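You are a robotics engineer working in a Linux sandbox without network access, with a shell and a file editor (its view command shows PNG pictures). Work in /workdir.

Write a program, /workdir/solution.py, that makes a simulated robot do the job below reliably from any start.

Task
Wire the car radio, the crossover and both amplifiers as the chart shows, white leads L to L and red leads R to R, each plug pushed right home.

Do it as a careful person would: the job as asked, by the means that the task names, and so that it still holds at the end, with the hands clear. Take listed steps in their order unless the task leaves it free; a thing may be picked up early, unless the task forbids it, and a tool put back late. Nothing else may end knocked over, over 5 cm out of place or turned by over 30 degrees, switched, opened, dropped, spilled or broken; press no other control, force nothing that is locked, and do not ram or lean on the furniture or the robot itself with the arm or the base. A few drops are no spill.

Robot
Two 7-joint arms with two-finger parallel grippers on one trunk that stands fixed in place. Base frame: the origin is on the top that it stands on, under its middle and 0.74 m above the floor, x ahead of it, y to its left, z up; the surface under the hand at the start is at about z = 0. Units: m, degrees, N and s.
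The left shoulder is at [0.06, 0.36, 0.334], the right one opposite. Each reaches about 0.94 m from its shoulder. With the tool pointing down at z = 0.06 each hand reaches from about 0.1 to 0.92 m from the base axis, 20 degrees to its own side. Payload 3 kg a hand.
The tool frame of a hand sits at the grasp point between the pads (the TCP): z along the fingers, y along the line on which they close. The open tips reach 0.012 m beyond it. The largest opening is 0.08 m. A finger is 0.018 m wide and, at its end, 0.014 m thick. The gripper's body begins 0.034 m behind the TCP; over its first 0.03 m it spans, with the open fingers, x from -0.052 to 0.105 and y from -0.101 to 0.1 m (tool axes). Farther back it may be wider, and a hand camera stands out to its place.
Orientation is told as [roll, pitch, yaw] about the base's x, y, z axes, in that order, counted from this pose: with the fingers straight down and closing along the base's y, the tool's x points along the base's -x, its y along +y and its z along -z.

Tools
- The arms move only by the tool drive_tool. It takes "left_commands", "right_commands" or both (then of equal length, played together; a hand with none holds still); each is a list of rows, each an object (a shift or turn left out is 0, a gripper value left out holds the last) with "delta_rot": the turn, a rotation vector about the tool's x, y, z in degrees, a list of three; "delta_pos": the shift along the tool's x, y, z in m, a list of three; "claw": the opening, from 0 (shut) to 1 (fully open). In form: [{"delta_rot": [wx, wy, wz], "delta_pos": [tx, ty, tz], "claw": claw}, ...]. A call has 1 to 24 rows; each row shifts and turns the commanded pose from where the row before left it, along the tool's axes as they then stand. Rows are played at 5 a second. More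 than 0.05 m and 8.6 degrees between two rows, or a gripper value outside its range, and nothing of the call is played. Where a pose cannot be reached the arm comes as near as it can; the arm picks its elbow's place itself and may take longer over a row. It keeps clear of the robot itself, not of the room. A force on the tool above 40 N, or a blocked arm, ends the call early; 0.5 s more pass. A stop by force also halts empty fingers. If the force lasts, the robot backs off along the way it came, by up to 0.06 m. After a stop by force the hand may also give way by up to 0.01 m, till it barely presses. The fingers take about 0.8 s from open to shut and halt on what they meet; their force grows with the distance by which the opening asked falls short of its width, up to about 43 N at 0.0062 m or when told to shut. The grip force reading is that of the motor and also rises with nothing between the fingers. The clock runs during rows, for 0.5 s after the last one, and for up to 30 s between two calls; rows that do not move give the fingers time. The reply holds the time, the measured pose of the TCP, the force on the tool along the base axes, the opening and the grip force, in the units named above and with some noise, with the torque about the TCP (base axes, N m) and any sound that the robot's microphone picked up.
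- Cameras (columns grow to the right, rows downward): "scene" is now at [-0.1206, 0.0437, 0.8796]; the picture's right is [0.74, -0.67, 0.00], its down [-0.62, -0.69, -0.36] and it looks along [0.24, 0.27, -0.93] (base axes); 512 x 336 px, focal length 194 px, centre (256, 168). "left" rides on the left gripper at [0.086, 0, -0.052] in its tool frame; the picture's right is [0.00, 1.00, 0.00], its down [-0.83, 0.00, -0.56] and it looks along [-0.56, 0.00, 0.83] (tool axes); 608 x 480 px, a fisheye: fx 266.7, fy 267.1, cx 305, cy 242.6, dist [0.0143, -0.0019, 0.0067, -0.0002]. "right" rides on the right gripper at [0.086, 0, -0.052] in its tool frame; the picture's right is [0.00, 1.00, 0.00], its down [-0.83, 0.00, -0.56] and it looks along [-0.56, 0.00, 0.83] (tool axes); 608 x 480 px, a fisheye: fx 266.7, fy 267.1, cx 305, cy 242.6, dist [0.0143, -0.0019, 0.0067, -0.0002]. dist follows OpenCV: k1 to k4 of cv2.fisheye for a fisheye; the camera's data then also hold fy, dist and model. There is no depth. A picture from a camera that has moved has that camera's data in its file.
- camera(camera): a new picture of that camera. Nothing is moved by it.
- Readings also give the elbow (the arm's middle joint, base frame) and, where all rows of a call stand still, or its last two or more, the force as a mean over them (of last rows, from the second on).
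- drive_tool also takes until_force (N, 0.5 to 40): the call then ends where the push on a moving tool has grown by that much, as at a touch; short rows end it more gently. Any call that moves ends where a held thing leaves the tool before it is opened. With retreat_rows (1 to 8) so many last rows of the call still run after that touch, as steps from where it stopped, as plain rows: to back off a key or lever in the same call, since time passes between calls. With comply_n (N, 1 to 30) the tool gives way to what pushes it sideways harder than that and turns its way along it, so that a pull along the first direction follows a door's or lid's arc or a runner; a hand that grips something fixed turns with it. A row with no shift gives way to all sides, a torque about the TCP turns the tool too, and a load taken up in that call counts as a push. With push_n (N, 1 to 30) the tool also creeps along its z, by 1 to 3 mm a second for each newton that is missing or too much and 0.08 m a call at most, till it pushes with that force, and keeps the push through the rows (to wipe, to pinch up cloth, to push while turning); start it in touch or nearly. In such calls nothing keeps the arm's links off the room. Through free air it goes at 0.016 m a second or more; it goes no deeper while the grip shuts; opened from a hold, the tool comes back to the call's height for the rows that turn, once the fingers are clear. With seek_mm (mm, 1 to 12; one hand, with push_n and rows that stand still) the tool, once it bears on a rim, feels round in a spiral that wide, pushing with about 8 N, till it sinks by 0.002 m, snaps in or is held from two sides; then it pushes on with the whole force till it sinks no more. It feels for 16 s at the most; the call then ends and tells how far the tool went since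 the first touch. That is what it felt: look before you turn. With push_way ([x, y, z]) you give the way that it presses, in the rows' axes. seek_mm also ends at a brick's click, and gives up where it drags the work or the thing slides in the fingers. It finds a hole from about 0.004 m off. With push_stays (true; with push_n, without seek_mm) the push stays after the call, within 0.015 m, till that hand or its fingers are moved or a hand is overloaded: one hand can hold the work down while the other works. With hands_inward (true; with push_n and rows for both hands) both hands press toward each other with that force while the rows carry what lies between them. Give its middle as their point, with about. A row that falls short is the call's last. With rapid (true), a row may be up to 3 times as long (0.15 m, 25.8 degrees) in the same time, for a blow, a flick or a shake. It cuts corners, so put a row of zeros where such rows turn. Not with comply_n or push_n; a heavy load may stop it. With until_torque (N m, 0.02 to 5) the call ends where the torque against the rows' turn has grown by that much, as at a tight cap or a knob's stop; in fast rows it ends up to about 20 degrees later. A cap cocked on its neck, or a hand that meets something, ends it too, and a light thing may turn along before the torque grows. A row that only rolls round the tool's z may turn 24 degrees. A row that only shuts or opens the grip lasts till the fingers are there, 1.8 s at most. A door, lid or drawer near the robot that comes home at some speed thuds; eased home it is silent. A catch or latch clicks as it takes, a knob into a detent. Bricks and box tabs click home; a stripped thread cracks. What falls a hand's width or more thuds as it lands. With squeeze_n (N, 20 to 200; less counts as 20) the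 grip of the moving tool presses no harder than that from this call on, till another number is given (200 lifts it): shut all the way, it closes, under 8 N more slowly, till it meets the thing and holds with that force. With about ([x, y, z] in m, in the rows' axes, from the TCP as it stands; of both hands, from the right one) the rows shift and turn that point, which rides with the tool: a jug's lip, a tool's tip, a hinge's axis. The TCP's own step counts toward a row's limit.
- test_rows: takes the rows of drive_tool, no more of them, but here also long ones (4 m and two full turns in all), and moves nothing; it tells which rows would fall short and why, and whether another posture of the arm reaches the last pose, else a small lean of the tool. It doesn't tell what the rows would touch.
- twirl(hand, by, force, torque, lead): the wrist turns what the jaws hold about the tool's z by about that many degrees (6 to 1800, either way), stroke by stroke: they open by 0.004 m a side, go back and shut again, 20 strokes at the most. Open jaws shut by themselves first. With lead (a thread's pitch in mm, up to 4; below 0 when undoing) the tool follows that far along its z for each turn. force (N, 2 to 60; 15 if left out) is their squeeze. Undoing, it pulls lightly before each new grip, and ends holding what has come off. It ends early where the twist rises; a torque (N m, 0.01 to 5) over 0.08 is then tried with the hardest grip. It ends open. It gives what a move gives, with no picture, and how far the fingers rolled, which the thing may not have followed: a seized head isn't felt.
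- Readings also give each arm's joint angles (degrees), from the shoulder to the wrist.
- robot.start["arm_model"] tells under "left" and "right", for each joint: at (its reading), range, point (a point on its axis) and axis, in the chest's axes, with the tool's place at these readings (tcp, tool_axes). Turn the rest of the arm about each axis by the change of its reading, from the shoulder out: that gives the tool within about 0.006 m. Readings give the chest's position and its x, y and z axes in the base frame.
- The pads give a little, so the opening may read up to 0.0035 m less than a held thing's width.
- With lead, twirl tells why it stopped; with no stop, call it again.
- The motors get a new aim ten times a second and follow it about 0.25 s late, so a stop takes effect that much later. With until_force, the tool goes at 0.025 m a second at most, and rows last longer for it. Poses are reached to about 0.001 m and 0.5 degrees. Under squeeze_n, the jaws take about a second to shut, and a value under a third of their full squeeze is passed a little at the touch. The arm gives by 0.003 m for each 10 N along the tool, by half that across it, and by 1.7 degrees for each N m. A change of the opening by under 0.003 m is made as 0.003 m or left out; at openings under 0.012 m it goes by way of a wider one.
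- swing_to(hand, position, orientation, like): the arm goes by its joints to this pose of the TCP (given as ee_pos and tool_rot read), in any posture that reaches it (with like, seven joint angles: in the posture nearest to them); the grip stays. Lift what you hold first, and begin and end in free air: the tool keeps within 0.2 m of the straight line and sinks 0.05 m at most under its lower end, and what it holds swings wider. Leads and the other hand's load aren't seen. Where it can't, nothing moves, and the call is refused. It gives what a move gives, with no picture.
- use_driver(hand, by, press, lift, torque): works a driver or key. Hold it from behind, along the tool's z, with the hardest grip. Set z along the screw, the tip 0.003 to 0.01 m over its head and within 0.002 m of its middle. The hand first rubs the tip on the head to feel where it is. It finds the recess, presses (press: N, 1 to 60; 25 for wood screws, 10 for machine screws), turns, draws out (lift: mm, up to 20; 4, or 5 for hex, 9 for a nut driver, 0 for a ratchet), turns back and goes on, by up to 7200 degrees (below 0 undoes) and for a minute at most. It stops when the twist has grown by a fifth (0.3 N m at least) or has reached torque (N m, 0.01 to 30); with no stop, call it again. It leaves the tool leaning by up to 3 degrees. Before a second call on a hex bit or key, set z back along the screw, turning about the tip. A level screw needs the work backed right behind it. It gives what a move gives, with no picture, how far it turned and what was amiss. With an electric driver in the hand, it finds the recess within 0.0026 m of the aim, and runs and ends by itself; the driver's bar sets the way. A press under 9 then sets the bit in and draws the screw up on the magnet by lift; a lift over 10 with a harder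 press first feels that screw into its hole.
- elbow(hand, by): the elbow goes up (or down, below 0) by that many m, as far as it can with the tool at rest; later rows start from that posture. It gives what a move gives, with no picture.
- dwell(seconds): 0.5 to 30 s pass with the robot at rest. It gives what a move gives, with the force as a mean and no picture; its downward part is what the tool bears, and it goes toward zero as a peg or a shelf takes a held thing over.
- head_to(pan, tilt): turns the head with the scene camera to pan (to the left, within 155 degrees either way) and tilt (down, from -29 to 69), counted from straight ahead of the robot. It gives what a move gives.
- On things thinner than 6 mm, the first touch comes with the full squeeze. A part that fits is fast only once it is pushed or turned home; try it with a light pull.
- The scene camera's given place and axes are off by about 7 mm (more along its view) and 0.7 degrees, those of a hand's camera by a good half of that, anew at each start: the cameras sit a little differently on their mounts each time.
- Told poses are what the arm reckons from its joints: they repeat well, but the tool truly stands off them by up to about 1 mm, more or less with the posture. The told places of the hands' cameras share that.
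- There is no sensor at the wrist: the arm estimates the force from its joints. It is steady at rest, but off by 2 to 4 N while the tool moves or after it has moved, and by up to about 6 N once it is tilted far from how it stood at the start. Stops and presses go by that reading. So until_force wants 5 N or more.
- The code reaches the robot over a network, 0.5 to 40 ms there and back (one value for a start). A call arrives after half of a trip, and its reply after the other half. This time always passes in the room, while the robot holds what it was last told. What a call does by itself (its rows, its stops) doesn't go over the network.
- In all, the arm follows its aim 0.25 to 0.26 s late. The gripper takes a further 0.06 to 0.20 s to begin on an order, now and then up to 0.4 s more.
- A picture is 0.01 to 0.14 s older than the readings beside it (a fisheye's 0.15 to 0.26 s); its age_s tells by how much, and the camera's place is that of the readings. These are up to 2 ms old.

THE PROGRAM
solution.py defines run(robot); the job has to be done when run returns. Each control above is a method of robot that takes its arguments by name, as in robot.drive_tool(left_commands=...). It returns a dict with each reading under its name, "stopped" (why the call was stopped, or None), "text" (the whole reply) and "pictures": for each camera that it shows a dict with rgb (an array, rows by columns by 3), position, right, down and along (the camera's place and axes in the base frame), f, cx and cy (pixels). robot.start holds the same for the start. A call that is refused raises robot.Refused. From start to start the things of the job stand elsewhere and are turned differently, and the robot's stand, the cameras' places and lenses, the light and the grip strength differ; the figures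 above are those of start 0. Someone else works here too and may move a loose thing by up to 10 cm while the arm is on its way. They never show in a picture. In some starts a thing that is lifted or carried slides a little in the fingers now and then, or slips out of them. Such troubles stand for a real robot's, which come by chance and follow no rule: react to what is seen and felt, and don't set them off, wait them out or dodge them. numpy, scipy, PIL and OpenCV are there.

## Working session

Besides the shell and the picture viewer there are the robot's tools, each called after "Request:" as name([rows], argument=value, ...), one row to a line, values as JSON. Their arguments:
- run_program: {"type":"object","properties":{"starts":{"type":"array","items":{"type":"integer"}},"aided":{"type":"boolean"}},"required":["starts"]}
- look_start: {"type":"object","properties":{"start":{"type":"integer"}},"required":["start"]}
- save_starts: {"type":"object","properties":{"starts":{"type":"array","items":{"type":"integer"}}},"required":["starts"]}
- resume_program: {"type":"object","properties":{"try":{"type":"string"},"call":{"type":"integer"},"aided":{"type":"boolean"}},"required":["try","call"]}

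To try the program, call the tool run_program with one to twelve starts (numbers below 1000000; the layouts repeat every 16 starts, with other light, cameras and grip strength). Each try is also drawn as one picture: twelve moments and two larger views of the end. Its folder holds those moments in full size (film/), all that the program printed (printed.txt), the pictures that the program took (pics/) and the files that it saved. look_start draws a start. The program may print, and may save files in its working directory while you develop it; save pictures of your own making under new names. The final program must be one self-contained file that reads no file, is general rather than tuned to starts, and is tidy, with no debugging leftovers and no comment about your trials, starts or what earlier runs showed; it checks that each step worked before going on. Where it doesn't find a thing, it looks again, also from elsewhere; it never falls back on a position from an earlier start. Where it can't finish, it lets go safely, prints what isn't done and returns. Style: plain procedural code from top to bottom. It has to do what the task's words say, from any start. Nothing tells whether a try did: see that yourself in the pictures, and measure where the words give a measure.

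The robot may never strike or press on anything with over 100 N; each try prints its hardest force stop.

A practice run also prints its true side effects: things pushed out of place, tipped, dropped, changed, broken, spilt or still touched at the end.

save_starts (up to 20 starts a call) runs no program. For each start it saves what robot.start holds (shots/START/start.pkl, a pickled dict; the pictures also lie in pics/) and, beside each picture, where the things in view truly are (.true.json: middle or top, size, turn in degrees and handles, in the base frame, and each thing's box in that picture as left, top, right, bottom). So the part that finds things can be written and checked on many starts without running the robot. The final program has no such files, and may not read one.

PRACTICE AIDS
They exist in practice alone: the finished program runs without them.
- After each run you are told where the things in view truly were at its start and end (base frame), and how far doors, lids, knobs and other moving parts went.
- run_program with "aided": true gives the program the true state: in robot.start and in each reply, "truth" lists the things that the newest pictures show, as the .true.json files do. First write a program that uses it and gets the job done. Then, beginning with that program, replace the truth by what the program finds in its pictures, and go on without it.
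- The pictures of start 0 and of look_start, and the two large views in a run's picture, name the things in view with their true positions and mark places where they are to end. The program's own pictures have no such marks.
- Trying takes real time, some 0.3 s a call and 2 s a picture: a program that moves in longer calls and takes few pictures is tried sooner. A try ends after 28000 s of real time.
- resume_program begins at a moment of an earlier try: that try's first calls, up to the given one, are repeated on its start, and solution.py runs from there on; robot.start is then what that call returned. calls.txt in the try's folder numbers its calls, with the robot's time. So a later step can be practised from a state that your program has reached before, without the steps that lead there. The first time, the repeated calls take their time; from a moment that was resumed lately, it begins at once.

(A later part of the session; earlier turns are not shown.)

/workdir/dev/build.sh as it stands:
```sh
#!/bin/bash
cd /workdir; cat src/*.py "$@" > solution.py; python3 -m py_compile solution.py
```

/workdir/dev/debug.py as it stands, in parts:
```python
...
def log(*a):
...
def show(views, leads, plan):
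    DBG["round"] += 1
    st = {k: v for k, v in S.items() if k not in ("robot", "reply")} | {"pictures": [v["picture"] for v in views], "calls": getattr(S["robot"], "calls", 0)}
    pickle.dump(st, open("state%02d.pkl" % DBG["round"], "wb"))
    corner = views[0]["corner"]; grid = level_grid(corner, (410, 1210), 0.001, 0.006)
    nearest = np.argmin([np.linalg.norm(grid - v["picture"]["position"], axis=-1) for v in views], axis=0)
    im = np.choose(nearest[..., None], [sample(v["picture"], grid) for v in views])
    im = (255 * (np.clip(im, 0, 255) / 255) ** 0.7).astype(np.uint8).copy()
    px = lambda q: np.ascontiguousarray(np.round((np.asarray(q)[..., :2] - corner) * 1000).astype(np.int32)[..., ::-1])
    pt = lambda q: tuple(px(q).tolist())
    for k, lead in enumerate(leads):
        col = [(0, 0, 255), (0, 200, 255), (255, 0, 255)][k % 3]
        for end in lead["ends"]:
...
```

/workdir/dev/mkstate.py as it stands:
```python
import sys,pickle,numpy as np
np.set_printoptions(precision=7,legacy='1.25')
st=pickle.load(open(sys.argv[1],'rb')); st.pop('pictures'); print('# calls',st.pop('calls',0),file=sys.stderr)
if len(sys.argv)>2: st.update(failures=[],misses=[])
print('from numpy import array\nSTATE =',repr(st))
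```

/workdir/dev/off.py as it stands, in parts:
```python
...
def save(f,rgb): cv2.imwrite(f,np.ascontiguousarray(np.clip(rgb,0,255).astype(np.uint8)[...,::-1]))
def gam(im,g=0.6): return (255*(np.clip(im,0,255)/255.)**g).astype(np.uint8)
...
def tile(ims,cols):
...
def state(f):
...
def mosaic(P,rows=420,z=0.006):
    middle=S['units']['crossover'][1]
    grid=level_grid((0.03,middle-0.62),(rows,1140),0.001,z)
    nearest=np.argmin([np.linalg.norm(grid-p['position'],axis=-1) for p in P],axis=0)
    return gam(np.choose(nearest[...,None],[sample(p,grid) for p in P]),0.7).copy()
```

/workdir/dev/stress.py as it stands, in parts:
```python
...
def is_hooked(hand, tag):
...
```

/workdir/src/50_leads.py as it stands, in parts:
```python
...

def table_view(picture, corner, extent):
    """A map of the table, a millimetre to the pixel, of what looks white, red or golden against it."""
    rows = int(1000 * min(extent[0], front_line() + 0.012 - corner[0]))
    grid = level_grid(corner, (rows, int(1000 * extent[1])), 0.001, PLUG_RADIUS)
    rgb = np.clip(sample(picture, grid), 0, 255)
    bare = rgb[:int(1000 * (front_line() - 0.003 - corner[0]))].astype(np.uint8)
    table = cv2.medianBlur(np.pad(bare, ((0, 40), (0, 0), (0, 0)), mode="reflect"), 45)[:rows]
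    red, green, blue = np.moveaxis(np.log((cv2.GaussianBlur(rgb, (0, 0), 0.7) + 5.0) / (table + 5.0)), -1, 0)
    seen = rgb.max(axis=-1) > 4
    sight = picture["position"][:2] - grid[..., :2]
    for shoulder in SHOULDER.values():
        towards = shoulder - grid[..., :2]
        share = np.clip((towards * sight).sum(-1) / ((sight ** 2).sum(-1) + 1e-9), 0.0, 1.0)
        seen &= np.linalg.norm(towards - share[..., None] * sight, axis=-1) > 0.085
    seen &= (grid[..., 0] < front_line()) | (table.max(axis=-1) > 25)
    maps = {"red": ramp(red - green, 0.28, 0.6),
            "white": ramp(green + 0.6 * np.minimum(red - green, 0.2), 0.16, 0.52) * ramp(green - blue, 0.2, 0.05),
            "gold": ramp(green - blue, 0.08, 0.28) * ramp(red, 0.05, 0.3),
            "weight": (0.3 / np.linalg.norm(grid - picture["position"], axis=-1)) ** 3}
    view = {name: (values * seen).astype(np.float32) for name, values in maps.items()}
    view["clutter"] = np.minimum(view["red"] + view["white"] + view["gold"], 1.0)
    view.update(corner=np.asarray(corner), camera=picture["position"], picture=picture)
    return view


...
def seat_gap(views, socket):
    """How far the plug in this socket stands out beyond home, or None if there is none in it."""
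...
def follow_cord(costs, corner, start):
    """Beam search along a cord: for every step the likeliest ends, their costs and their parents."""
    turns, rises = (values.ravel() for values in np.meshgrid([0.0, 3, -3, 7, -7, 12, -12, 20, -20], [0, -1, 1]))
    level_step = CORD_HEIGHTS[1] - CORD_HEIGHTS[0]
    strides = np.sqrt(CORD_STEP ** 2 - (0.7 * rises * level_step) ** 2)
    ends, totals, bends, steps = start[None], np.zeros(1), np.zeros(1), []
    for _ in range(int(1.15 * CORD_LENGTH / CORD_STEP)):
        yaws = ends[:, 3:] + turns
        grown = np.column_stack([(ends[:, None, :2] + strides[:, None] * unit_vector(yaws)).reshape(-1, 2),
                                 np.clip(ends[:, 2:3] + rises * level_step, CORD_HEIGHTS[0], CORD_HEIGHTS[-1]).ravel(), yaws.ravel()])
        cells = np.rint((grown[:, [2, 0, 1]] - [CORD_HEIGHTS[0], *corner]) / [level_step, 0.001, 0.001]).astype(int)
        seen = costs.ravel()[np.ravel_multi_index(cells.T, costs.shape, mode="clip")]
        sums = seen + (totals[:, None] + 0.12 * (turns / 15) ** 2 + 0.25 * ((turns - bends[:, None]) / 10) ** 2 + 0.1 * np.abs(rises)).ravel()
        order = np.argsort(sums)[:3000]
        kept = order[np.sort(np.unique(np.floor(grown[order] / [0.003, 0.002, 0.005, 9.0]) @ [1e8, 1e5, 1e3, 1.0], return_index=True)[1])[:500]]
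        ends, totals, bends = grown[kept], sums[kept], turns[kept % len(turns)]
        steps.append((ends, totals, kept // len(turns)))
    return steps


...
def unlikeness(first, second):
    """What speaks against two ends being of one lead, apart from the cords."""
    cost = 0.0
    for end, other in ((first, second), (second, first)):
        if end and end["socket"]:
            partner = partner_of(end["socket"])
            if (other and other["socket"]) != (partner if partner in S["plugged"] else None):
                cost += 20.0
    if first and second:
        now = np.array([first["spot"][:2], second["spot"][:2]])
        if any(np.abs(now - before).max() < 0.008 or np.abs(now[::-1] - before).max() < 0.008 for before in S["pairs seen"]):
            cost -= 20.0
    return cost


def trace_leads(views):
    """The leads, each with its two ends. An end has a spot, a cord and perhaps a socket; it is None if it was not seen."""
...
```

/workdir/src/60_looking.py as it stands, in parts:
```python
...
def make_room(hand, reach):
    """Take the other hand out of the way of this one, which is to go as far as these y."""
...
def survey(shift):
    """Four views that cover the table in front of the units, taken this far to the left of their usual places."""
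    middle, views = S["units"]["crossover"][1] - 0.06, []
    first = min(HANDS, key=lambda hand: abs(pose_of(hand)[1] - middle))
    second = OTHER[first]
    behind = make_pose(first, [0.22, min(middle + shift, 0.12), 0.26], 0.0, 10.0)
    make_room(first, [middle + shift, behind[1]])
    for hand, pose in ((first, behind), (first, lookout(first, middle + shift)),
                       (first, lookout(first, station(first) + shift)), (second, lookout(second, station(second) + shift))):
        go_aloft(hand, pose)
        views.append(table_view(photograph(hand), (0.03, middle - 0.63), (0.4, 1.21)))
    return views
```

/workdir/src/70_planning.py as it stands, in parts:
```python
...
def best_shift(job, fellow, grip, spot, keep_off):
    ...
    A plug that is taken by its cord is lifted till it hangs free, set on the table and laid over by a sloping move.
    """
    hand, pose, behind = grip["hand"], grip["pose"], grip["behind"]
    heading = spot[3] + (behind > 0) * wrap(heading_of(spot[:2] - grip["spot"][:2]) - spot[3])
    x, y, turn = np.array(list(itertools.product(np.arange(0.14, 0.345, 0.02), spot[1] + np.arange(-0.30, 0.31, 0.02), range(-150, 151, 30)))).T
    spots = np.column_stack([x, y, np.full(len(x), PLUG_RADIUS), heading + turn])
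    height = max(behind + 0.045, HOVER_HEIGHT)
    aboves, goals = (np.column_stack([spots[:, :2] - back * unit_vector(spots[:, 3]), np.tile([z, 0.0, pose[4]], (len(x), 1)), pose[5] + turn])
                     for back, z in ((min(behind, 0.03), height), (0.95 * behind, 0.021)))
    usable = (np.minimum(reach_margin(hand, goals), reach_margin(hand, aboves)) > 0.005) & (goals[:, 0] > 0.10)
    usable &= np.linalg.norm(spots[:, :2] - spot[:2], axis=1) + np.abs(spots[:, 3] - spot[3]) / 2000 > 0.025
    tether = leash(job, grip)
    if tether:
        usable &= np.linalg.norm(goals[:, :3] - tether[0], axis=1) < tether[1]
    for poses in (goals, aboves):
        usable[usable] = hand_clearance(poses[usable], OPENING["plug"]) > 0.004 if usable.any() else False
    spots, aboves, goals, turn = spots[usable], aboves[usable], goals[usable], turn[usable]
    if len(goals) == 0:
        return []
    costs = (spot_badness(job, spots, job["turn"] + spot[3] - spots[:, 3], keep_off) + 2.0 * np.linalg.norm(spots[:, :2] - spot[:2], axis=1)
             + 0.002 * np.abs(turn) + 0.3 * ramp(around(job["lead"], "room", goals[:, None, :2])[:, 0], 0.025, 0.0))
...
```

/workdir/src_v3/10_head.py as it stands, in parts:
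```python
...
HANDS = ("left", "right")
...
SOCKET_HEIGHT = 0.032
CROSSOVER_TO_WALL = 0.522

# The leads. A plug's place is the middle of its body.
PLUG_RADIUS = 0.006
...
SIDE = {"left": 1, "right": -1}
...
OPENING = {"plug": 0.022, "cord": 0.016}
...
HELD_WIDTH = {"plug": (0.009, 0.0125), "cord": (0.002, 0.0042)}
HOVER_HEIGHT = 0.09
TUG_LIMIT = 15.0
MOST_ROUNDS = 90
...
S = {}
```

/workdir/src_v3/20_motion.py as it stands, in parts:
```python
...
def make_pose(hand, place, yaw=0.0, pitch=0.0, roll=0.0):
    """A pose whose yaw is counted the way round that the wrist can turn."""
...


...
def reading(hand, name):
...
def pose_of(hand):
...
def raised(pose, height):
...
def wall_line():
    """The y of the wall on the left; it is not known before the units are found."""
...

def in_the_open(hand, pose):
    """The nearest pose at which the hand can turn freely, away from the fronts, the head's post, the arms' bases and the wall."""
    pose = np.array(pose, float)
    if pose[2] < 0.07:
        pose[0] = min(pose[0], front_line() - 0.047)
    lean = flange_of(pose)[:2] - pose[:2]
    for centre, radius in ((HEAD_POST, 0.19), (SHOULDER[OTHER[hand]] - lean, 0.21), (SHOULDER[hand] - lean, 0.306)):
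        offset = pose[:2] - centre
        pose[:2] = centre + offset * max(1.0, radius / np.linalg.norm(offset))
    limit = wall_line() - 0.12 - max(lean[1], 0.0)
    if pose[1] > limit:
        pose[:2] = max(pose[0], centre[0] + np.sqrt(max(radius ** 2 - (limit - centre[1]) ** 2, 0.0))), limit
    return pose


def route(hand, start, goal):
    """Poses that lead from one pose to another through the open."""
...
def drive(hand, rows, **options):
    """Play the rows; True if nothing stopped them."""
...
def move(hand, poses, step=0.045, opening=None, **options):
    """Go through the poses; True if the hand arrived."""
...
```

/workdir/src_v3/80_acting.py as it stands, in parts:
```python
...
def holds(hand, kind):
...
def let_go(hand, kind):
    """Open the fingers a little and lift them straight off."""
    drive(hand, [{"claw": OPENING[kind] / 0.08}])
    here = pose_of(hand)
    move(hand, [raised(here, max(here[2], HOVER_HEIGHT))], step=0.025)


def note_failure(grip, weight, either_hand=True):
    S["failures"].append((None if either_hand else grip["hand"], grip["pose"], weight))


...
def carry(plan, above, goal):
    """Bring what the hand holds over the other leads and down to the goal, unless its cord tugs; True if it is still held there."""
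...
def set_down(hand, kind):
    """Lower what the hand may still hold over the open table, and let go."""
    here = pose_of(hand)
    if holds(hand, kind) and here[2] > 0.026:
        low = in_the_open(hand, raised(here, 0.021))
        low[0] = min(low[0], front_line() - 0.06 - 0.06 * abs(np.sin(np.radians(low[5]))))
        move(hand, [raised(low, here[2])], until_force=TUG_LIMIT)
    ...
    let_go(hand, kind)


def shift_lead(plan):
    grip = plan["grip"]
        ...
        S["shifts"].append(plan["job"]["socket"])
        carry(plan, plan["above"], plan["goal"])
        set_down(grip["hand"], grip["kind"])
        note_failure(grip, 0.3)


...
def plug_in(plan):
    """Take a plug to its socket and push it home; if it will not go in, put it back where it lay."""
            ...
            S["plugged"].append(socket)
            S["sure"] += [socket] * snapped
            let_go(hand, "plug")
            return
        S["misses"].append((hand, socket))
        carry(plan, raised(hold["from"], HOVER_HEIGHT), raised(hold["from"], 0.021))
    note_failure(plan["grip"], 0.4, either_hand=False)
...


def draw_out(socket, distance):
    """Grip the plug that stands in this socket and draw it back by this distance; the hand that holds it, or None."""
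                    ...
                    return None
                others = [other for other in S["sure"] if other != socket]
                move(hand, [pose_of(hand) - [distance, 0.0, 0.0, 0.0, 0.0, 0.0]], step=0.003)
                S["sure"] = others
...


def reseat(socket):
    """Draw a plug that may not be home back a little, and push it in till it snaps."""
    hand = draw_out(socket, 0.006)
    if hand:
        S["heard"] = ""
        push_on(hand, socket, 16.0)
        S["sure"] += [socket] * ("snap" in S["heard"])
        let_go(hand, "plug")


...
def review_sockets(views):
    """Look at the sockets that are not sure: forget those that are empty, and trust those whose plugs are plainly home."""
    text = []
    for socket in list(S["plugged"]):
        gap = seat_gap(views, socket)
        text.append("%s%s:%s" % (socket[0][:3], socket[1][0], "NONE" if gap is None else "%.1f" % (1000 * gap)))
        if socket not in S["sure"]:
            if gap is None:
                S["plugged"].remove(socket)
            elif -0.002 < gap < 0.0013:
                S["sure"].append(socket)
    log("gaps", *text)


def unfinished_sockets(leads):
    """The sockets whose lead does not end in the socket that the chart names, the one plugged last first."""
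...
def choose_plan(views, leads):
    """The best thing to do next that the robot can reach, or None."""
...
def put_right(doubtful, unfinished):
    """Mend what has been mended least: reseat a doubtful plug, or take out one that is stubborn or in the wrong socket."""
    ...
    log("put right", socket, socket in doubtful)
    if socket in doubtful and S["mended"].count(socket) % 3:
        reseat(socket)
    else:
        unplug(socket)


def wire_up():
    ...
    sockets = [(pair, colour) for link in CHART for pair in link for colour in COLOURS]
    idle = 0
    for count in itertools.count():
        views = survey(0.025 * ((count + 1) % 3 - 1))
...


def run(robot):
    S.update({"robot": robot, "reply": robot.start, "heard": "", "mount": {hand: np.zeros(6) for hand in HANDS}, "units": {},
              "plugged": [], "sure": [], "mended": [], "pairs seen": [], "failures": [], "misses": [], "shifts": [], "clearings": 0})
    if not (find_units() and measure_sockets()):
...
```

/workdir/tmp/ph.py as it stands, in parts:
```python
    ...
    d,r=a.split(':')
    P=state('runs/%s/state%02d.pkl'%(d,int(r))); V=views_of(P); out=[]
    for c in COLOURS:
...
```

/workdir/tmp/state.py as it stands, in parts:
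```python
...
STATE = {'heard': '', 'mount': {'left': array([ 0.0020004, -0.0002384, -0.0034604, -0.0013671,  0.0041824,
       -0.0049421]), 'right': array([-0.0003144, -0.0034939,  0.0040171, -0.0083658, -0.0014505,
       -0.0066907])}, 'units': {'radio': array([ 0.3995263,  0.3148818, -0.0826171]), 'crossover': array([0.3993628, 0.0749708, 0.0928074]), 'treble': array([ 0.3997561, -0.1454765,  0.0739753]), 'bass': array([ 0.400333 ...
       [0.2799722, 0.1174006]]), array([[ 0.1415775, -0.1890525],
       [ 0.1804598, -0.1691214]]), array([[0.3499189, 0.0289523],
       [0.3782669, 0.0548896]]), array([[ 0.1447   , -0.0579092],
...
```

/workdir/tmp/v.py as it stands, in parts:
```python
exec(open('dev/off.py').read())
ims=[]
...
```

View /workdir/tmp/a.png

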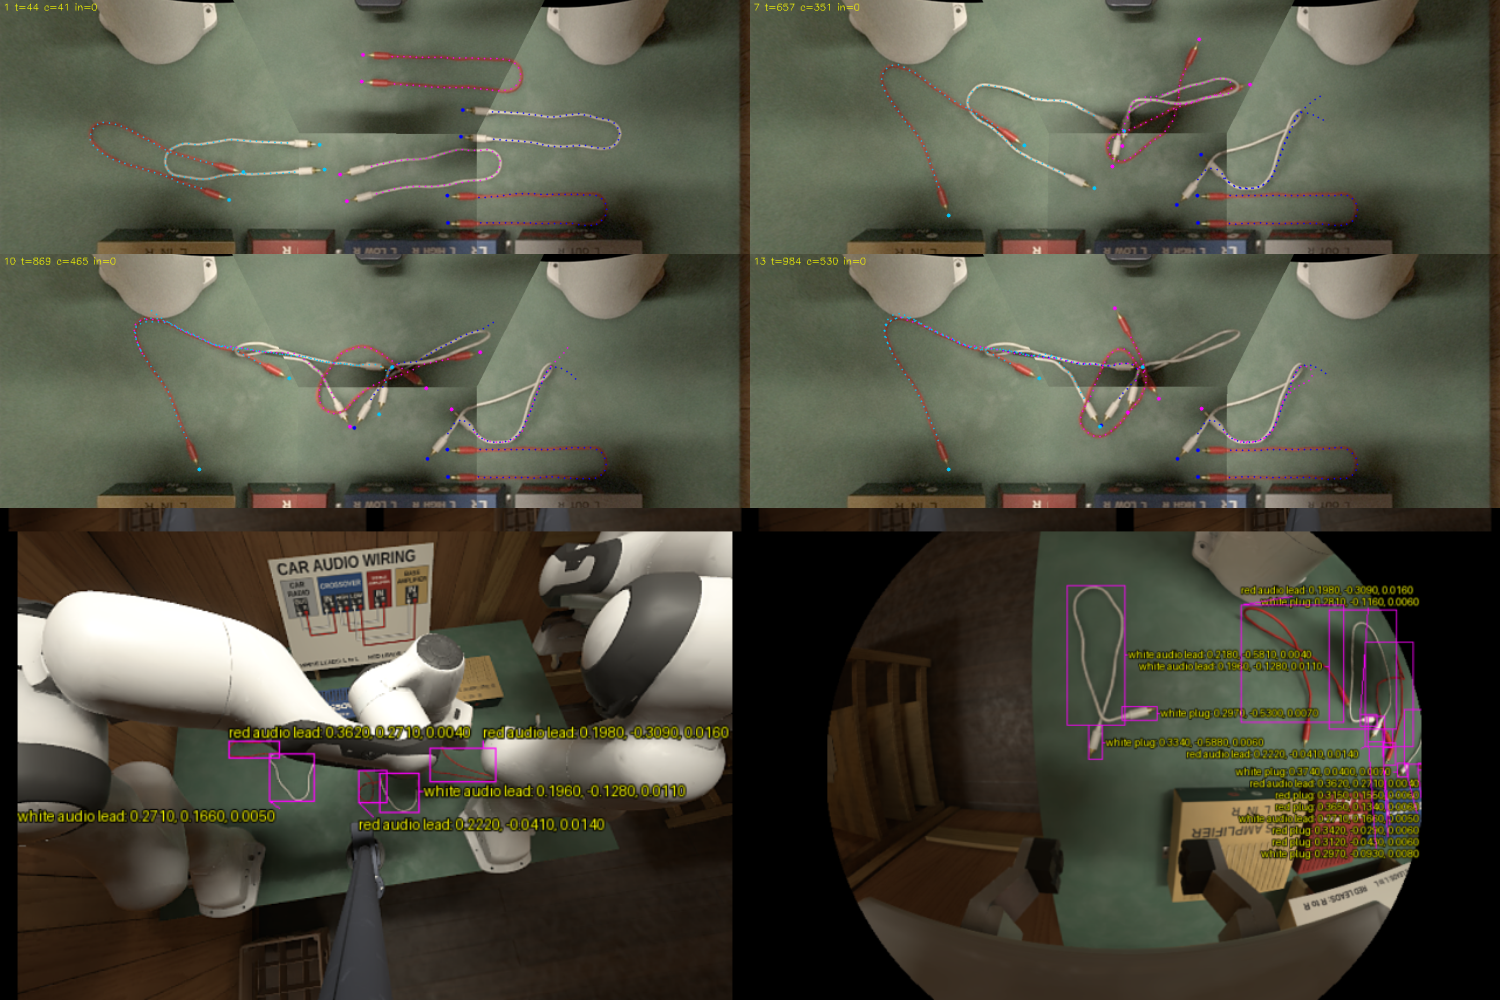

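```bash
cd /workdir && cat > tmp/tr.py <<'E'
exec(open('dev/off.py').read())
src=open('src/50_leads.py').read()
VAR={'old':src,
 'a':src.replace('20, -20]','20, -20, 34, -34]'),
 'b':src.replace('20, -20]','20, -20, 32, -32, 50, -50]').replace('0.25 * ((turns - bends[:, None]) / 10) ** 2','np.minimum(0.25 * ((turns - bends[:, None]) / 10) ** 2, 0.8)'),
 'c':src.replace('20, -20]','20, -20, 40, -40]').replace('0.25 * ((turns - bends[:, None]) / 10) ** 2','np.minimum(0.25 * ((turns - bends[:, None]) / 10) ** 2, 1.2)')}
for a in sys.argv[1:]:
    d,r=a.split(':')
    P=state('runs/%s/state%02d.pkl'%(d,int(r))); middle=S['units']['crossover'][1]-0.06; S['pairs seen']=[]
    V=[table_view(p,(0.03,middle-0.63),(0.4,1.21)) for p in P]; out=[]; first=None
    for k,s in VAR.items():
        exec(s); t=time.time(); L=trace_leads(V)
        key=sorted(tuple(sorted(tuple(e['spot'][:2].round(3)) if e else (0,0) for e in l['ends'])) for l in L); first=first or key
        out.append(k+('!' if key!=first else '')+' '+' '.join('%d/%d'%(l['cost'],l['margin']) if l['margin']<60 else '%d'%l['cost'] for l in L))
    print(a[4:],' | '.join(out),flush=True)
E
python3 tmp/tr.py 026_start10:{6,7,8,9,10,13,16} 025_start24:{14,19,29,31,34,41} > tmp/t1.txt & python3 tmp/tr.py 026_start11:{3,5,8,10,12,14,16} 025_start26:{13,23,25} 025_start22:{18,25,30} > tmp/t2.txt; wait; cat tmp/t1.txt tmp/t2.txt; grep -n '^[0-9]\|14 old' runs/026_start11/log.txt | cut -c1-40 | sed -n 4,9p
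```

```text
start10:6 old 11/14 8/52 80/14 6 3 7 | a 11/9 8/52 80/9 6 3 7 | b 11/10 8/52 80/10 6 3 7 | c 11/14 8/52 80/14 6 3 7
start10:7 old 80/54 7 25/54 6 8 8 | a 80/54 7 25/54 6 8 8 | b 71 7 26 6 8 8 | c 35 7 25 6 8 8
start10:8 old 80/0 6/29 80/0 6 9 5 | a! 64/15 6/29 80/15 6 9 5 | b! 60/47 6/57 51/47 6 9 5 | c 80/0 6/29 80/0 6 9 5
start10:9 old 80/0 80/0 80/0 7 10 6 | a 80/0 80/0 80/0 7 10 6 | b! 28/51 80/0 80/0 7 10 6 | c! 32/47 80/0 80/0 7 10 6
start10:10 old 80/0 80/0 80/0 7 10 7 | a 80/0 80/0 80/0 7 10 7 | b! 23/56 80/0 80/0 7 10 7 | c 80/0 80/0 80/0 7 10 7
start10:13 old 80/0 80/0 80/0 8 10 9 | a! 54/25 80/0 80/0 8 10 9 | b! 53/26 80/0 80/0 8 10 9 | c! 51/28 80/0 80/0 8 10 9
start10:16 old 31/48 31/48 80/48 6 10 26 | a 30/49 31/48 80/48 6 10 11 | b 23/56 33/46 80/46 6 10 11 | c 31/48 31/48 80/48 6 10 18
start24:14 old 9 8 5 22/5 16/5 13 | a! 8 8 5 80/44 13 4/44 | b! 8 8 5 80/47 13 4/47 | c! 8 8 5 80/48 13 4/48
start24:19 old 9 25 5 80 6 4 | a 9 23 5 80 6 4 | b 9 22 5 80 6 4 | c 9 25 5 80 6 4
start24:29 old 11/40 80/27 80/27 29 9 5 | a 11/40 80/27 80/27 19 9 5 | b 11/40 80/30 80/30 18 9 5 | c 11/40 80/27 80/27 18 9 5
start24:31 old 11 27 30 31 8 3 | a 11 24 16 22 8 3 | b 11 23 16 21 8 3 | c 11 27 15 22 8 3
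start24:34 old 12 51 80 30 9 9 | a 12 51 80 24 9 9 | b 12 65 80 21 9 9 | c 12 53 80 23 9 9
start24:41 old 11 75 80 29 8 19 | a 11 75 80 22 8 19 | b 11 80 80 24 8 52 | c 11 80 80 23 8 19
start11:3 old 15 6 6 4 5 4 | a 15 6 6 4 5 4 | b 15 5 6 5 5 4 | c 15 5 6 4 5 4
start11:5 old 6 5 8 10 5 5 | a 6 5 8 10 5 5 | b 6 5 8 10 5 5 | c 6 5 8 10 5 5
start11:8 old 7 5/30 80/30 4 80 3 | a 7 5/29 80/29 4 80 3 | b 7 5/29 80/29 4 80 3 | c 7 5/31 80/31 4 80 3
start11:10 old 6 25/54 80/54 5 80 4 | a 6 17 80 5 80 4 | b 6 17 80 5 80 4 | c 6 25/54 80/54 5 80 4
start11:12 old 17 8 8 5 13 4 | a 17 8 8 5 13 4 | b 17 8 8 5 13 4 | c 17 8 8 5 13 4
start11:14 old 5 8 8 6 12 80 | a 5 8 8 6 12 80 | b 5 8 8 6 12 80 | c 5 8 8 6 12 80
start11:16 old 21 8 12 10 80 16 | a 21 8 12 10 80 16 | b 21 8 12 10 80 16 | c 21 8 12 10 80 16
start26:13 old 10 10 6 6 80 4 | a 10 10 6 6 80 4 | b 10 10 6 6 80 4 | c 10 10 6 6 80 4
start26:23 old 16 12 8 9 80 6 | a 16 12 8 9 80 6 | b 16 12 8 9 80 6 | c 16 12 8 9 80 6
start26:25 old 16 12 11 9 80 7 | a 16 12 11 9 80 7 | b 16 12 11 9 80 7 | c 16 12 11 9 80 7
start22:18 old 10 9 8 7 51 4 | a 10 9 8 7 51 4 | b 10 9 8 7 51 4 | c 10 9 8 6 51 4
start22:25 old 11 9 7 8 51 5 | a 11 9 7 8 51 5 | b 11 9 7 8 51 5 | c 11 9 7 8 51 5
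start22:30 old 11 10 8 11 50 7 | a 11 10 8 11 50 7 | b 11 10 8 11 50 7 | c 11 10 8 11 50 7
23:4 t=277 c=161 in=0 | w6/146 w6/76 w6/
33:5 t=363 c=204 in=0 | w6/82 w5/145 w8/
43:6 t=484 c=262 in=0 | w5/144 w5/144 w9
53:7 t=601 c=319 in=0 | w6/119 w10/115 w
62:8 t=677 c=362 in=0 | w7/72 w5/30 w80/
69:9 t=720 c=395 in=0 | w6/31 w6/73 w80/
```

```bash
cd /workdir && sed -i 's/20, -20\], \[0, -1, 1\]/20, -20, 34, -34], [0, -1, 1]/' src/50_leads.py && grep -n "34, -34" src/50_leads.py; grep -n '^[0-9]\|14 old\|28 old\|13 new\|27 new\|12 old' runs/026_start11/log.txt | cut -c1-40 | tail -16; sed -n 395,470p runs/026_start11/calls.txt | awk '{printf "%s:%s ", $1, substr($4,1,2)}'
```

```text
184:    turns, rises = (values.ravel() for values in np.meshgrid([0.0, 3, -3, 7, -7, 12, -12, 20, -20, 34, -34], [0, -1, 1]))
43:6 t=484 c=262 in=0 | w5/144 w5/144 w9
53:7 t=601 c=319 in=0 | w6/119 w10/115 w
56:    12 old top 0.049 
61:    13 new top 0.049 
62:8 t=677 c=362 in=0 | w7/72 w5/30 w80/
69:9 t=720 c=395 in=0 | w6/31 w6/73 w80/
72:    14 old top 0.258 HOOKED
94:10 t=944 c=523 in=0 | w6/73 w25/54 w8
110:11 t=1104 c=613 in=0 | w6/146 w7/145
119:12 t=1185 c=657 in=0 | w17/133 w8/13
126:13 t=1262 c=699 in=0 | w6/144 w7/143
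136:14 t=1374 c=756 in=0 | w5/145 w8/143
143:15 t=1453 c=798 in=0 | w16/133 w9/13
146:    27 new top 0.046 
149:    28 old top 0.252 HOOKED
151:16 t=1542 c=846 in=0 | w21/126 w8/12
395:ca 396:sw 397:te 398:dr 399:dr 400:dw 401:ca 402:dr 403:dr 404:dr 405:dr 406:dr 407:dr 408:dr 409:dr 410:dw 411:ca 412:dr 413:dr 414:dr 415:dw 416:ca 417:dr 418:dr 419:dr 420:dr 421:dr 422:dr 423:dw 424:ca 425:dr 426:dr 427:dr 428:dr 429:dw 430:ca 431:dr 432:dr 433:dr 434:dw 435:ca 436:dr 437:dr 438:dr 439:dr 440:dr 441:dr 442:dw 443:ca 444:dr 445:dr 446:dr 447:dr 448:dw 449:ca 450:sw 451:te 452:dr 453:dw 454:ca 455:dr 456:dr 457:dr 458:dr 459:sw 460:te 461:dr 462:dw 463:ca 464:dr 465:dr 466:dr 467:dr 468:dr 469:dr 470:dr 
```

```bash
cd /workdir && cat > dev/shed.py <<'E'

def shed(hand, goal, kind):
    if kind == 1:
        move(hand, [goal], until_force=15); drive(hand, [{"claw": 1.0}])
    if kind == 2:
        move(hand, [goal], until_force=15); drive(hand, [{"claw": 1.0}])
        drive(hand, [{"delta_pos": [0, y, 0]} for y in (0.025, 0, -0.025, -0.025, 0, 0.025)])
    if kind == 3:
        move(hand, [raised(goal, 0.1)]); move(hand, [raised(goal, 0.027)], step=0.02); drive(hand, [{"claw": 1.0}])
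        move(hand, [goal + [0, 0, 0, 0, 0, t] for t in (45, -45, 0)])
    if kind == 4:
        move(hand, [raised(goal, 0.2)], opening=0.08)
        for s in (1, -1):
            drive(hand, [{"delta_rot": [s * 8.5, 0, 0]}] * 8); log(pose_of(hand).round(2)); move(hand, [raised(goal, 0.2)])
    move(hand, [raised(goal, 0.09)], step=0.025)
def run(robot):
    S.update(STATE); S.update(robot=robot, reply=robot.start)
    hand = min(HANDS, key=lambda h: abs(reading(h, "width") - 0.016) + 0.1 * pose_of(h)[2] + 0.001 * abs(pose_of(h)[4]))
    goal = raised(pose_of(hand), 0.027); log(hand, goal.round(3))
    for k, kind in enumerate(KINDS):
        if not is_hooked(hand, "step%d" % k): print("free after", KINDS[:k]); return
        move(hand, [raised(goal, 0.24)], opening=0.016); drive(hand, [{}] * 4)
        shed(hand, goal, kind)
    print("hooked" if is_hooked(hand, "end") else "free", "after", KINDS)
E
python3 dev/mkstate.py runs/026_start11/state09.pkl > tmp/state.py; echo "KINDS=[1,2,3,4]" >> tmp/state.py; dev/build.sh dev/debug.py tmp/state.py dev/stress.py dev/shed.py
```

```text
# calls 395
```

Request:
resume_program(try="026_start11", call=411, aided=true)

```text
start 11: the program ran to its end; ended at 833 s after 41 calls; force stops 1, the hardest at 40 N; side effects: au white lead is still touched; picture: runs/027_start11/film.png
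truly, at the start (base frame, m): white audio lead middle [0.105, 0.12, 0.003]; red audio lead middle [0.352, 0.263, 0.003]; red plug middle [0.323, 0.132, 0.006], turned -37.0 degrees; white audio lead middle [0.216, 0.075, 0.003]; red audio lead middle [0.297, 0.054, 0.003]; red plug middle [0.304, -0.065, 0.006], turned 179.0 degrees; red plug middle [0.347, -0.07, 0.006], turned -13.0 degrees; white audio lead middle [0.322, -0.311, 0.007]; white plug middle [0.305, -0.182, 0.006], turned 17.0 degrees; red audio lead middle [0.283, -0.403, 0.003]; red plug middle [0.313, -0.276, 0.006], turned 159.0 degrees; red plug middle [0.354, -0.293, 0.006], turned -32.0 degrees
truly, at the end (base frame, m): white audio lead middle [0.303, 0.059, 0.146]; white plug middle [0.205, 0.103, 0.008], turned -116.0 degrees; white plug middle [0.236, 0.043, 0.195], turned -69.0 degrees; red audio lead middle [0.358, 0.275, 0.003]; red plug middle [0.306, 0.165, 0.006], turned 159.0 degrees; red plug middle [0.352, 0.135, 0.006], turned -24.0 degrees; white audio lead middle [0.206, 0.177, 0.006]; white plug middle [0.333, 0.164, 0.008], turned -108.0 degrees; white plug middle [0.224, 0.043, 0.006], turned 9.0 degrees; red audio lead middle [0.205, -0.03, 0.016]; red plug middle [0.304, 0.036, 0.006], turned -91.0 degrees; red plug middle [0.292, -0.012, 0.006], turned 154.0 degrees; white audio lead middle [0.26, -0.153, 0.008]; white plug middle [0.14, -0.209, 0.006], turned -84.0 degrees; red audio lead middle [0.23, -0.352, 0.003]; red plug middle [0.311, -0.258, 0.006], turned -64.0 degrees
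hooked after [1, 2, 3, 4]
```

```bash
cd /workdir && cat runs/027_start11/log.txt; cat > tmp/v.py <<'E'
exec(open('dev/off.py').read())
ims=[]
for n in ('step0','step1','step2','step3','end'):
    im=gam(cv2.imread('runs/027_start11/hook_%s.png'%n)[...,::-1],0.55)[180:480,230:540].copy(); cv2.putText(im,n,(5,20),0,0.6,(255,255,0),2); ims.append(im)
save('tmp/a.png',tile(ims,5))
E
python3 tmp/v.py
```

```text
    right [  0.234   0.08    0.027   0.2     0.1   227.1  ]
    step0 top 0.258 HOOKED
    step1 top 0.250 HOOKED
    step2 top 0.249 HOOKED
    step3 top 0.248 HOOKED
    [  0.23   0.08   0.2  -67.7    0.5  227.3 ]
    [  0.23   0.08   0.2   39.3   -0.1  227.2 ]
    end top 0.249 HOOKED
```

View /workdir/tmp/a.png

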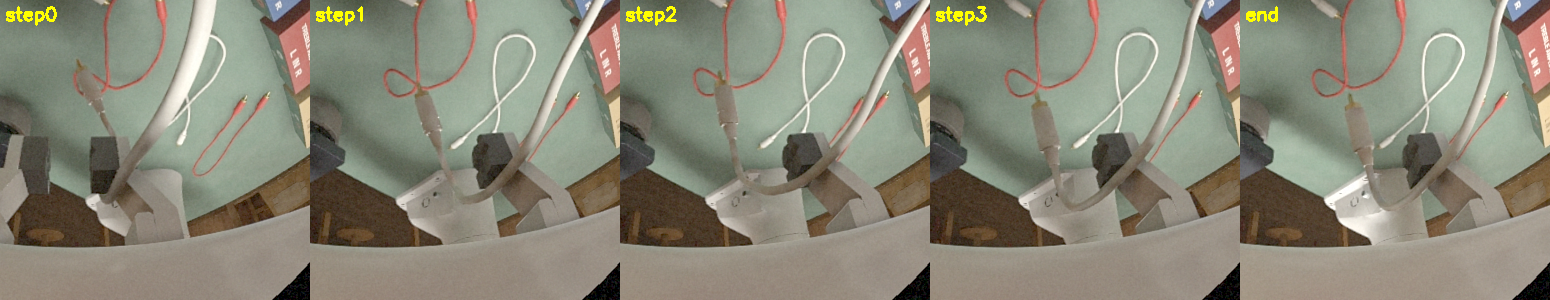

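```bash
cd /workdir && python3 - <<'E'
s=open('dev/shed.py').read()
s=s.replace('''    move(hand, [raised(goal, 0.09)], step=0.025)''','''    if kind == 5:
        move(hand, [raised(goal, 0.14)], opening=0.08)
        drive(hand, [{"delta_pos": [0, 0, z]} for z in (-0.12, 0.12) * 4], rapid=True)
    if kind == 6:
        move(hand, [raised(goal, 0.16)], opening=0.08)
        drive(hand, [{"delta_pos": [x, 0, 0]} for x in (0.05,) + (-0.1, 0.1) * 4 + (-0.05,)], rapid=True)
    if kind == 7:
        move(hand, [raised(goal, 0.16)], opening=0.08)
        drive(hand, [{"delta_pos": [0, x, 0]} for x in (0.05,) + (-0.1, 0.1) * 4 + (-0.05,)], rapid=True)
    if kind == 8:
        move(hand, [raised(goal, 0.06)], opening=0.08)
        drive(hand, [{"claw": 0.0}, {}, {"claw": 1.0}, {}] * 2)
    if kind == 9:
        move(hand, [raised(goal, 0.035)], opening=0.08)
        move(hand, [raised(goal, 0.035) + [0, 0, 0, 0, 0, t] for t in (-150, 20, 0)])
    move(hand, [raised(goal, 0.09)], step=0.025)''')
open('dev/shed.py','w').write(s)
E
python3 dev/mkstate.py runs/026_start11/state09.pkl > tmp/state.py; echo "KINDS=[8,5,6,7,9]" >> tmp/state.py; dev/build.sh dev/debug.py tmp/state.py dev/stress.py dev/shed.py
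```

```text
# calls 395
```

Request:
resume_program(try="026_start11", call=411, aided=true)

```text
start 11: the program ran to its end; ended at 804 s after 27 calls; force stops 0; side effects: none; picture: runs/028_start11/film.png
truly, at the start (base frame, m): white audio lead middle [0.105, 0.12, 0.003]; red audio lead middle [0.352, 0.263, 0.003]; red plug middle [0.323, 0.132, 0.006], turned -37.0 degrees; white audio lead middle [0.216, 0.075, 0.003]; red audio lead middle [0.297, 0.054, 0.003]; red plug middle [0.304, -0.065, 0.006], turned 179.0 degrees; red plug middle [0.347, -0.07, 0.006], turned -13.0 degrees; white audio lead middle [0.322, -0.311, 0.007]; white plug middle [0.305, -0.182, 0.006], turned 17.0 degrees; red audio lead middle [0.283, -0.403, 0.003]; red plug middle [0.313, -0.276, 0.006], turned 159.0 degrees; red plug middle [0.354, -0.293, 0.006], turned -32.0 degrees
truly, at the end (base frame, m): white audio lead middle [0.32, 0.031, 0.035]; white plug middle [0.194, 0.069, 0.007], turned -69.0 degrees; white plug middle [0.284, 0.066, 0.006], turned -50.0 degrees; red audio lead middle [0.357, 0.275, 0.003]; red plug middle [0.307, 0.166, 0.006], turned 164.0 degrees; red plug middle [0.351, 0.135, 0.006], turned 2.0 degrees; white audio lead middle [0.206, 0.182, 0.02]; white plug middle [0.34, 0.163, 0.008], turned -92.0 degrees; white plug middle [0.236, 0.046, 0.006], turned -159.0 degrees; red audio lead middle [0.205, -0.032, 0.016]; red plug middle [0.305, 0.036, 0.006], turned -85.0 degrees; red plug middle [0.293, -0.012, 0.006], turned 153.0 degrees; white audio lead middle [0.26, -0.153, 0.008]; white plug middle [0.191, -0.248, 0.006], turned -46.0 degrees; white plug middle [0.14, -0.209, 0.006], turned -84.0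 degrees; red audio lead middle [0.23, -0.352, 0.003]
free after [8, 5, 6]
```

```bash
cd /workdir && python3 - <<'E'
def sub(f,a,b):
    s=open(f).read(); assert s.count(a)==1,(f,a,s.count(a)); open(f,'w').write(s.replace(a,b))
H,P,A,L='src/10_head.py','src/70_planning.py','src/80_acting.py','src/60_looking.py'
sub(H,'HOVER_HEIGHT = 0.09\n','SET_DOWN_HEIGHT = {"plug": 0.021, "cord": 0.027}\nHOVER_HEIGHT = 0.09\n')
sub(H,'CROSSOVER_TO_WALL = 0.522\n','CROSSOVER_TO_WALL = 0.522\nCROSSOVER_TO_EDGE = 0.69\n')
sub(L,'''    middle, views = S["units"]["crossover"][1] - 0.06, []
''','''    middle, views = S["units"]["crossover"][1] - 0.06, []
    corner, extent = (0.03, edge_line()), (0.4, wall_line() - edge_line())
''')
sub(L,'(0.03, middle - 0.63), (0.4, 1.21)','corner, extent')
sub('src/20_motion.py','''def in_the_open(hand, pose):''','''def edge_line():
    """The y of the table's edge on the right."""
    return S["units"]["crossover"][1] - CROSSOVER_TO_EDGE


def in_the_open(hand, pose):''')
sub(P,'(0.95 * behind, 0.021)))','(0.95 * behind, SET_DOWN_HEIGHT[grip["kind"]])))')
sub(P,'''    usable &= np.linalg.norm(spots[:, :2] - spot[:2], axis=1) + np.abs(spots[:, 3] - spot[3]) / 2000 > 0.025
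''','''    usable &= np.linalg.norm(spots[:, :2] - spot[:2], axis=1) + np.abs(spots[:, 3] - spot[3]) / 2000 > 0.025
    usable &= np.minimum(spots[:, 1], goals[:, 1]) > edge_line() + 0.16
''')
sub(A,'''    """Open the fingers a little and lift them straight off."""
    drive(hand, [{"claw": OPENING[kind] / 0.08}])
''','''    """Open the fingers and lift them straight off. A cord is first drawn up, so that it cannot spring up onto a finger."""
    opening = OPENING[kind]
    if kind == "cord" and holds(hand, kind) and move(hand, [raised(pose_of(hand), 0.07)], until_force=TUG_LIMIT):
        opening = 0.05
    drive(hand, [{"claw": opening / 0.08}])
''')
sub(A,'''def note_failure(''','''def shake_off(hand):
    """Shake the open hand low over the middle of the table, so that a lead that hangs on a finger comes off."""
    make_room(hand, [-0.05, 0.05])
    if move(hand, route(hand, pose_of(hand), make_pose(hand, [0.25, 0.0, 0.16], -90.0 * SIDE[hand])), opening=0.08):
        drive(hand, [{"delta_pos": [x, 0.0, 0.0]} for x in (0.05, *(-0.1, 0.1) * 4, -0.05)], rapid=True)
    log("shaken", hand, S["reply"]["stopped"], pose_of(hand).round(3))


def note_failure(''')
sub(A,'''    if holds(hand, kind) and here[2] > 0.026:
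        low = in_the_open(hand, raised(here, 0.021))''','''    if holds(hand, kind) and here[2] > SET_DOWN_HEIGHT[kind] + 0.005:
        low = in_the_open(hand, raised(here, SET_DOWN_HEIGHT[kind]))''')
sub(A,'''        carry(plan, plan["above"], plan["goal"])
        set_down(grip["hand"], grip["kind"])
        note_failure(grip, 0.3)''','''        arrived = carry(plan, plan["above"], plan["goal"])
        set_down(grip["hand"], grip["kind"])
        note_failure(grip, 0.3 if arrived else 1.0)''')
sub(A,'raised(hold["from"], 0.021))','raised(hold["from"], SET_DOWN_HEIGHT["plug"]))')
sub(A,'''def reseat(socket):
    """Draw a plug that may not be home back a little, and push it in till it snaps."""
    hand = draw_out(socket, 0.006)
''','''def reseat(socket, distance):
    """Draw a plug that may not be home back by this distance, and push it in hard."""
    hand = draw_out(socket, distance)
''')
sub(A,'''    """Look at the sockets that are not sure: forget those that are empty, and trust those whose plugs are plainly home."""
    text = []
    for socket in list(S["plugged"]):
        gap = seat_gap(views, socket)
        text.append("%s%s:%s" % (socket[0][:3], socket[1][0], "NONE" if gap is None else "%.1f" % (1000 * gap)))
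        if socket not in S["sure"]:
            if gap is None:
                S["plugged"].remove(socket)
            elif -0.002 < gap < 0.0013:
                S["sure"].append(socket)
    log("gaps", *text)
''','''    """Look at the plugs in the sockets; give those that may not be home, and forget those that have come out.

    A plug that has snapped in is doubted only where it is seen to stand out, and not after it has been reseated twice.
    """
    text = []
    for socket in list(S["plugged"]):
        gap = seat_gap(views, socket)
        text.append("%s%s:%s" % (socket[0][:3], socket[1][0], "NONE" if gap is None else "%.1f" % (1000 * gap)))
        if gap is None:
            if socket not in S["sure"]:
                S["plugged"].remove(socket)
        elif -0.002 < gap < 0.0011:
            S["sure"].add(socket)
            S["proud"].discard(socket)
        elif 0.0013 < gap < 0.008:
            S["proud"].add(socket)
    log("gaps", *text)
    return [socket for socket in S["plugged"] if socket not in S["sure"] or socket in S["proud"] and S["mended"].count(socket) < 2]
''')
sub(A,'''            S["sure"] += [socket] * snapped
''','''            S["proud"].discard(socket)
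            if snapped:
                S["sure"].add(socket)
''')
sub(A,'''                others = [other for other in S["sure"] if other != socket]
''','''                others = S["sure"] - {socket}
''')
sub(A,'''        S["sure"] += [socket] * ("snap" in S["heard"])
''','''        if "snap" in S["heard"]:
            S["sure"].add(socket)
''')
sub(A,'''    if socket in doubtful and S["mended"].count(socket) % 3:
        reseat(socket)
''','''    if socket in doubtful and S["mended"].count(socket) % 3:
        reseat(socket, 0.0 if S["mended"].count(socket) == 1 else 0.006)
''')
s=open(A).read(); a=s.index('    idle = 0\n    for count'); b=s.index('def run(robot)')
s=s[:a]+'''    idle, unseen, plan = 0, 12, None
    for count in itertools.count():
        views = survey(0.025 * ((count + 1) % 3 - 1))
        doubtful, leads = review_sockets(views), trace_leads(views)
        S["pairs seen"] = [np.array([end["spot"][:2] for end in lead["ends"]]) for lead in leads if lead["margin"] > 20 and all(lead["ends"])]
        unfinished = unfinished_sockets(leads)
        wanting = [socket for socket in sockets if socket not in S["plugged"] or socket in doubtful + unfinished]
        if not wanting or count == MOST_ROUNDS or idle == 6:
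            show(views, leads, None)
            return wanting
        unseen_before, unseen = unseen, sum(end is None for lead in leads for end in lead["ends"])
        if plan and unseen > unseen_before:
            show(views, leads, None)
            shake_off(plan["grip"]["hand"])
            continue
        plan = choose_plan(views, leads)
        show(views, leads, plan)
        idle = 0 if plan else idle + 1
        if plan and plan["plugs in"]:
            plug_in(plan)
        elif plan:
            shift_lead(plan)
        elif idle % 3 == 2 and unseen:
            for hand in HANDS:
                shake_off(hand)
        elif idle > 2 and doubtful + unfinished:
            put_right(doubtful, unfinished)
            idle = 1
        else:
            S["failures"].clear()


'''+s[b:]
s=s.replace('"sure": [], "mended": []','"sure": set(), "proud": set(), "mended": []')
open(A,'w').write(s)
E
grep -n '"sure"' src/*.py; sed -i 's/(410, 1210)/(410, 1212)/' dev/debug.py; dev/build.sh dev/debug.py dev/watch.py
```

```text
src/20_motion.py:35:        S["sure"].clear()
src/80_acting.py:234:                S["sure"].add(socket)
src/80_acting.py:254:                others = S["sure"] - {socket}
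src/80_acting.py:256:                S["sure"] = others
src/80_acting.py:268:            S["sure"].add(socket)
src/80_acting.py:292:            if socket not in S["sure"]:
src/80_acting.py:295:            S["sure"].add(socket)
src/80_acting.py:300:    return [socket for socket in S["plugged"] if socket not in S["sure"] or socket in S["proud"] and S["mended"].count(socket) < 2]
src/80_acting.py:372:              "plugged": [], "sure": set(), "proud": set(), "mended": [], "pairs seen": [], "failures": [], "misses": [], "shifts": [], "clearings": 0})
```

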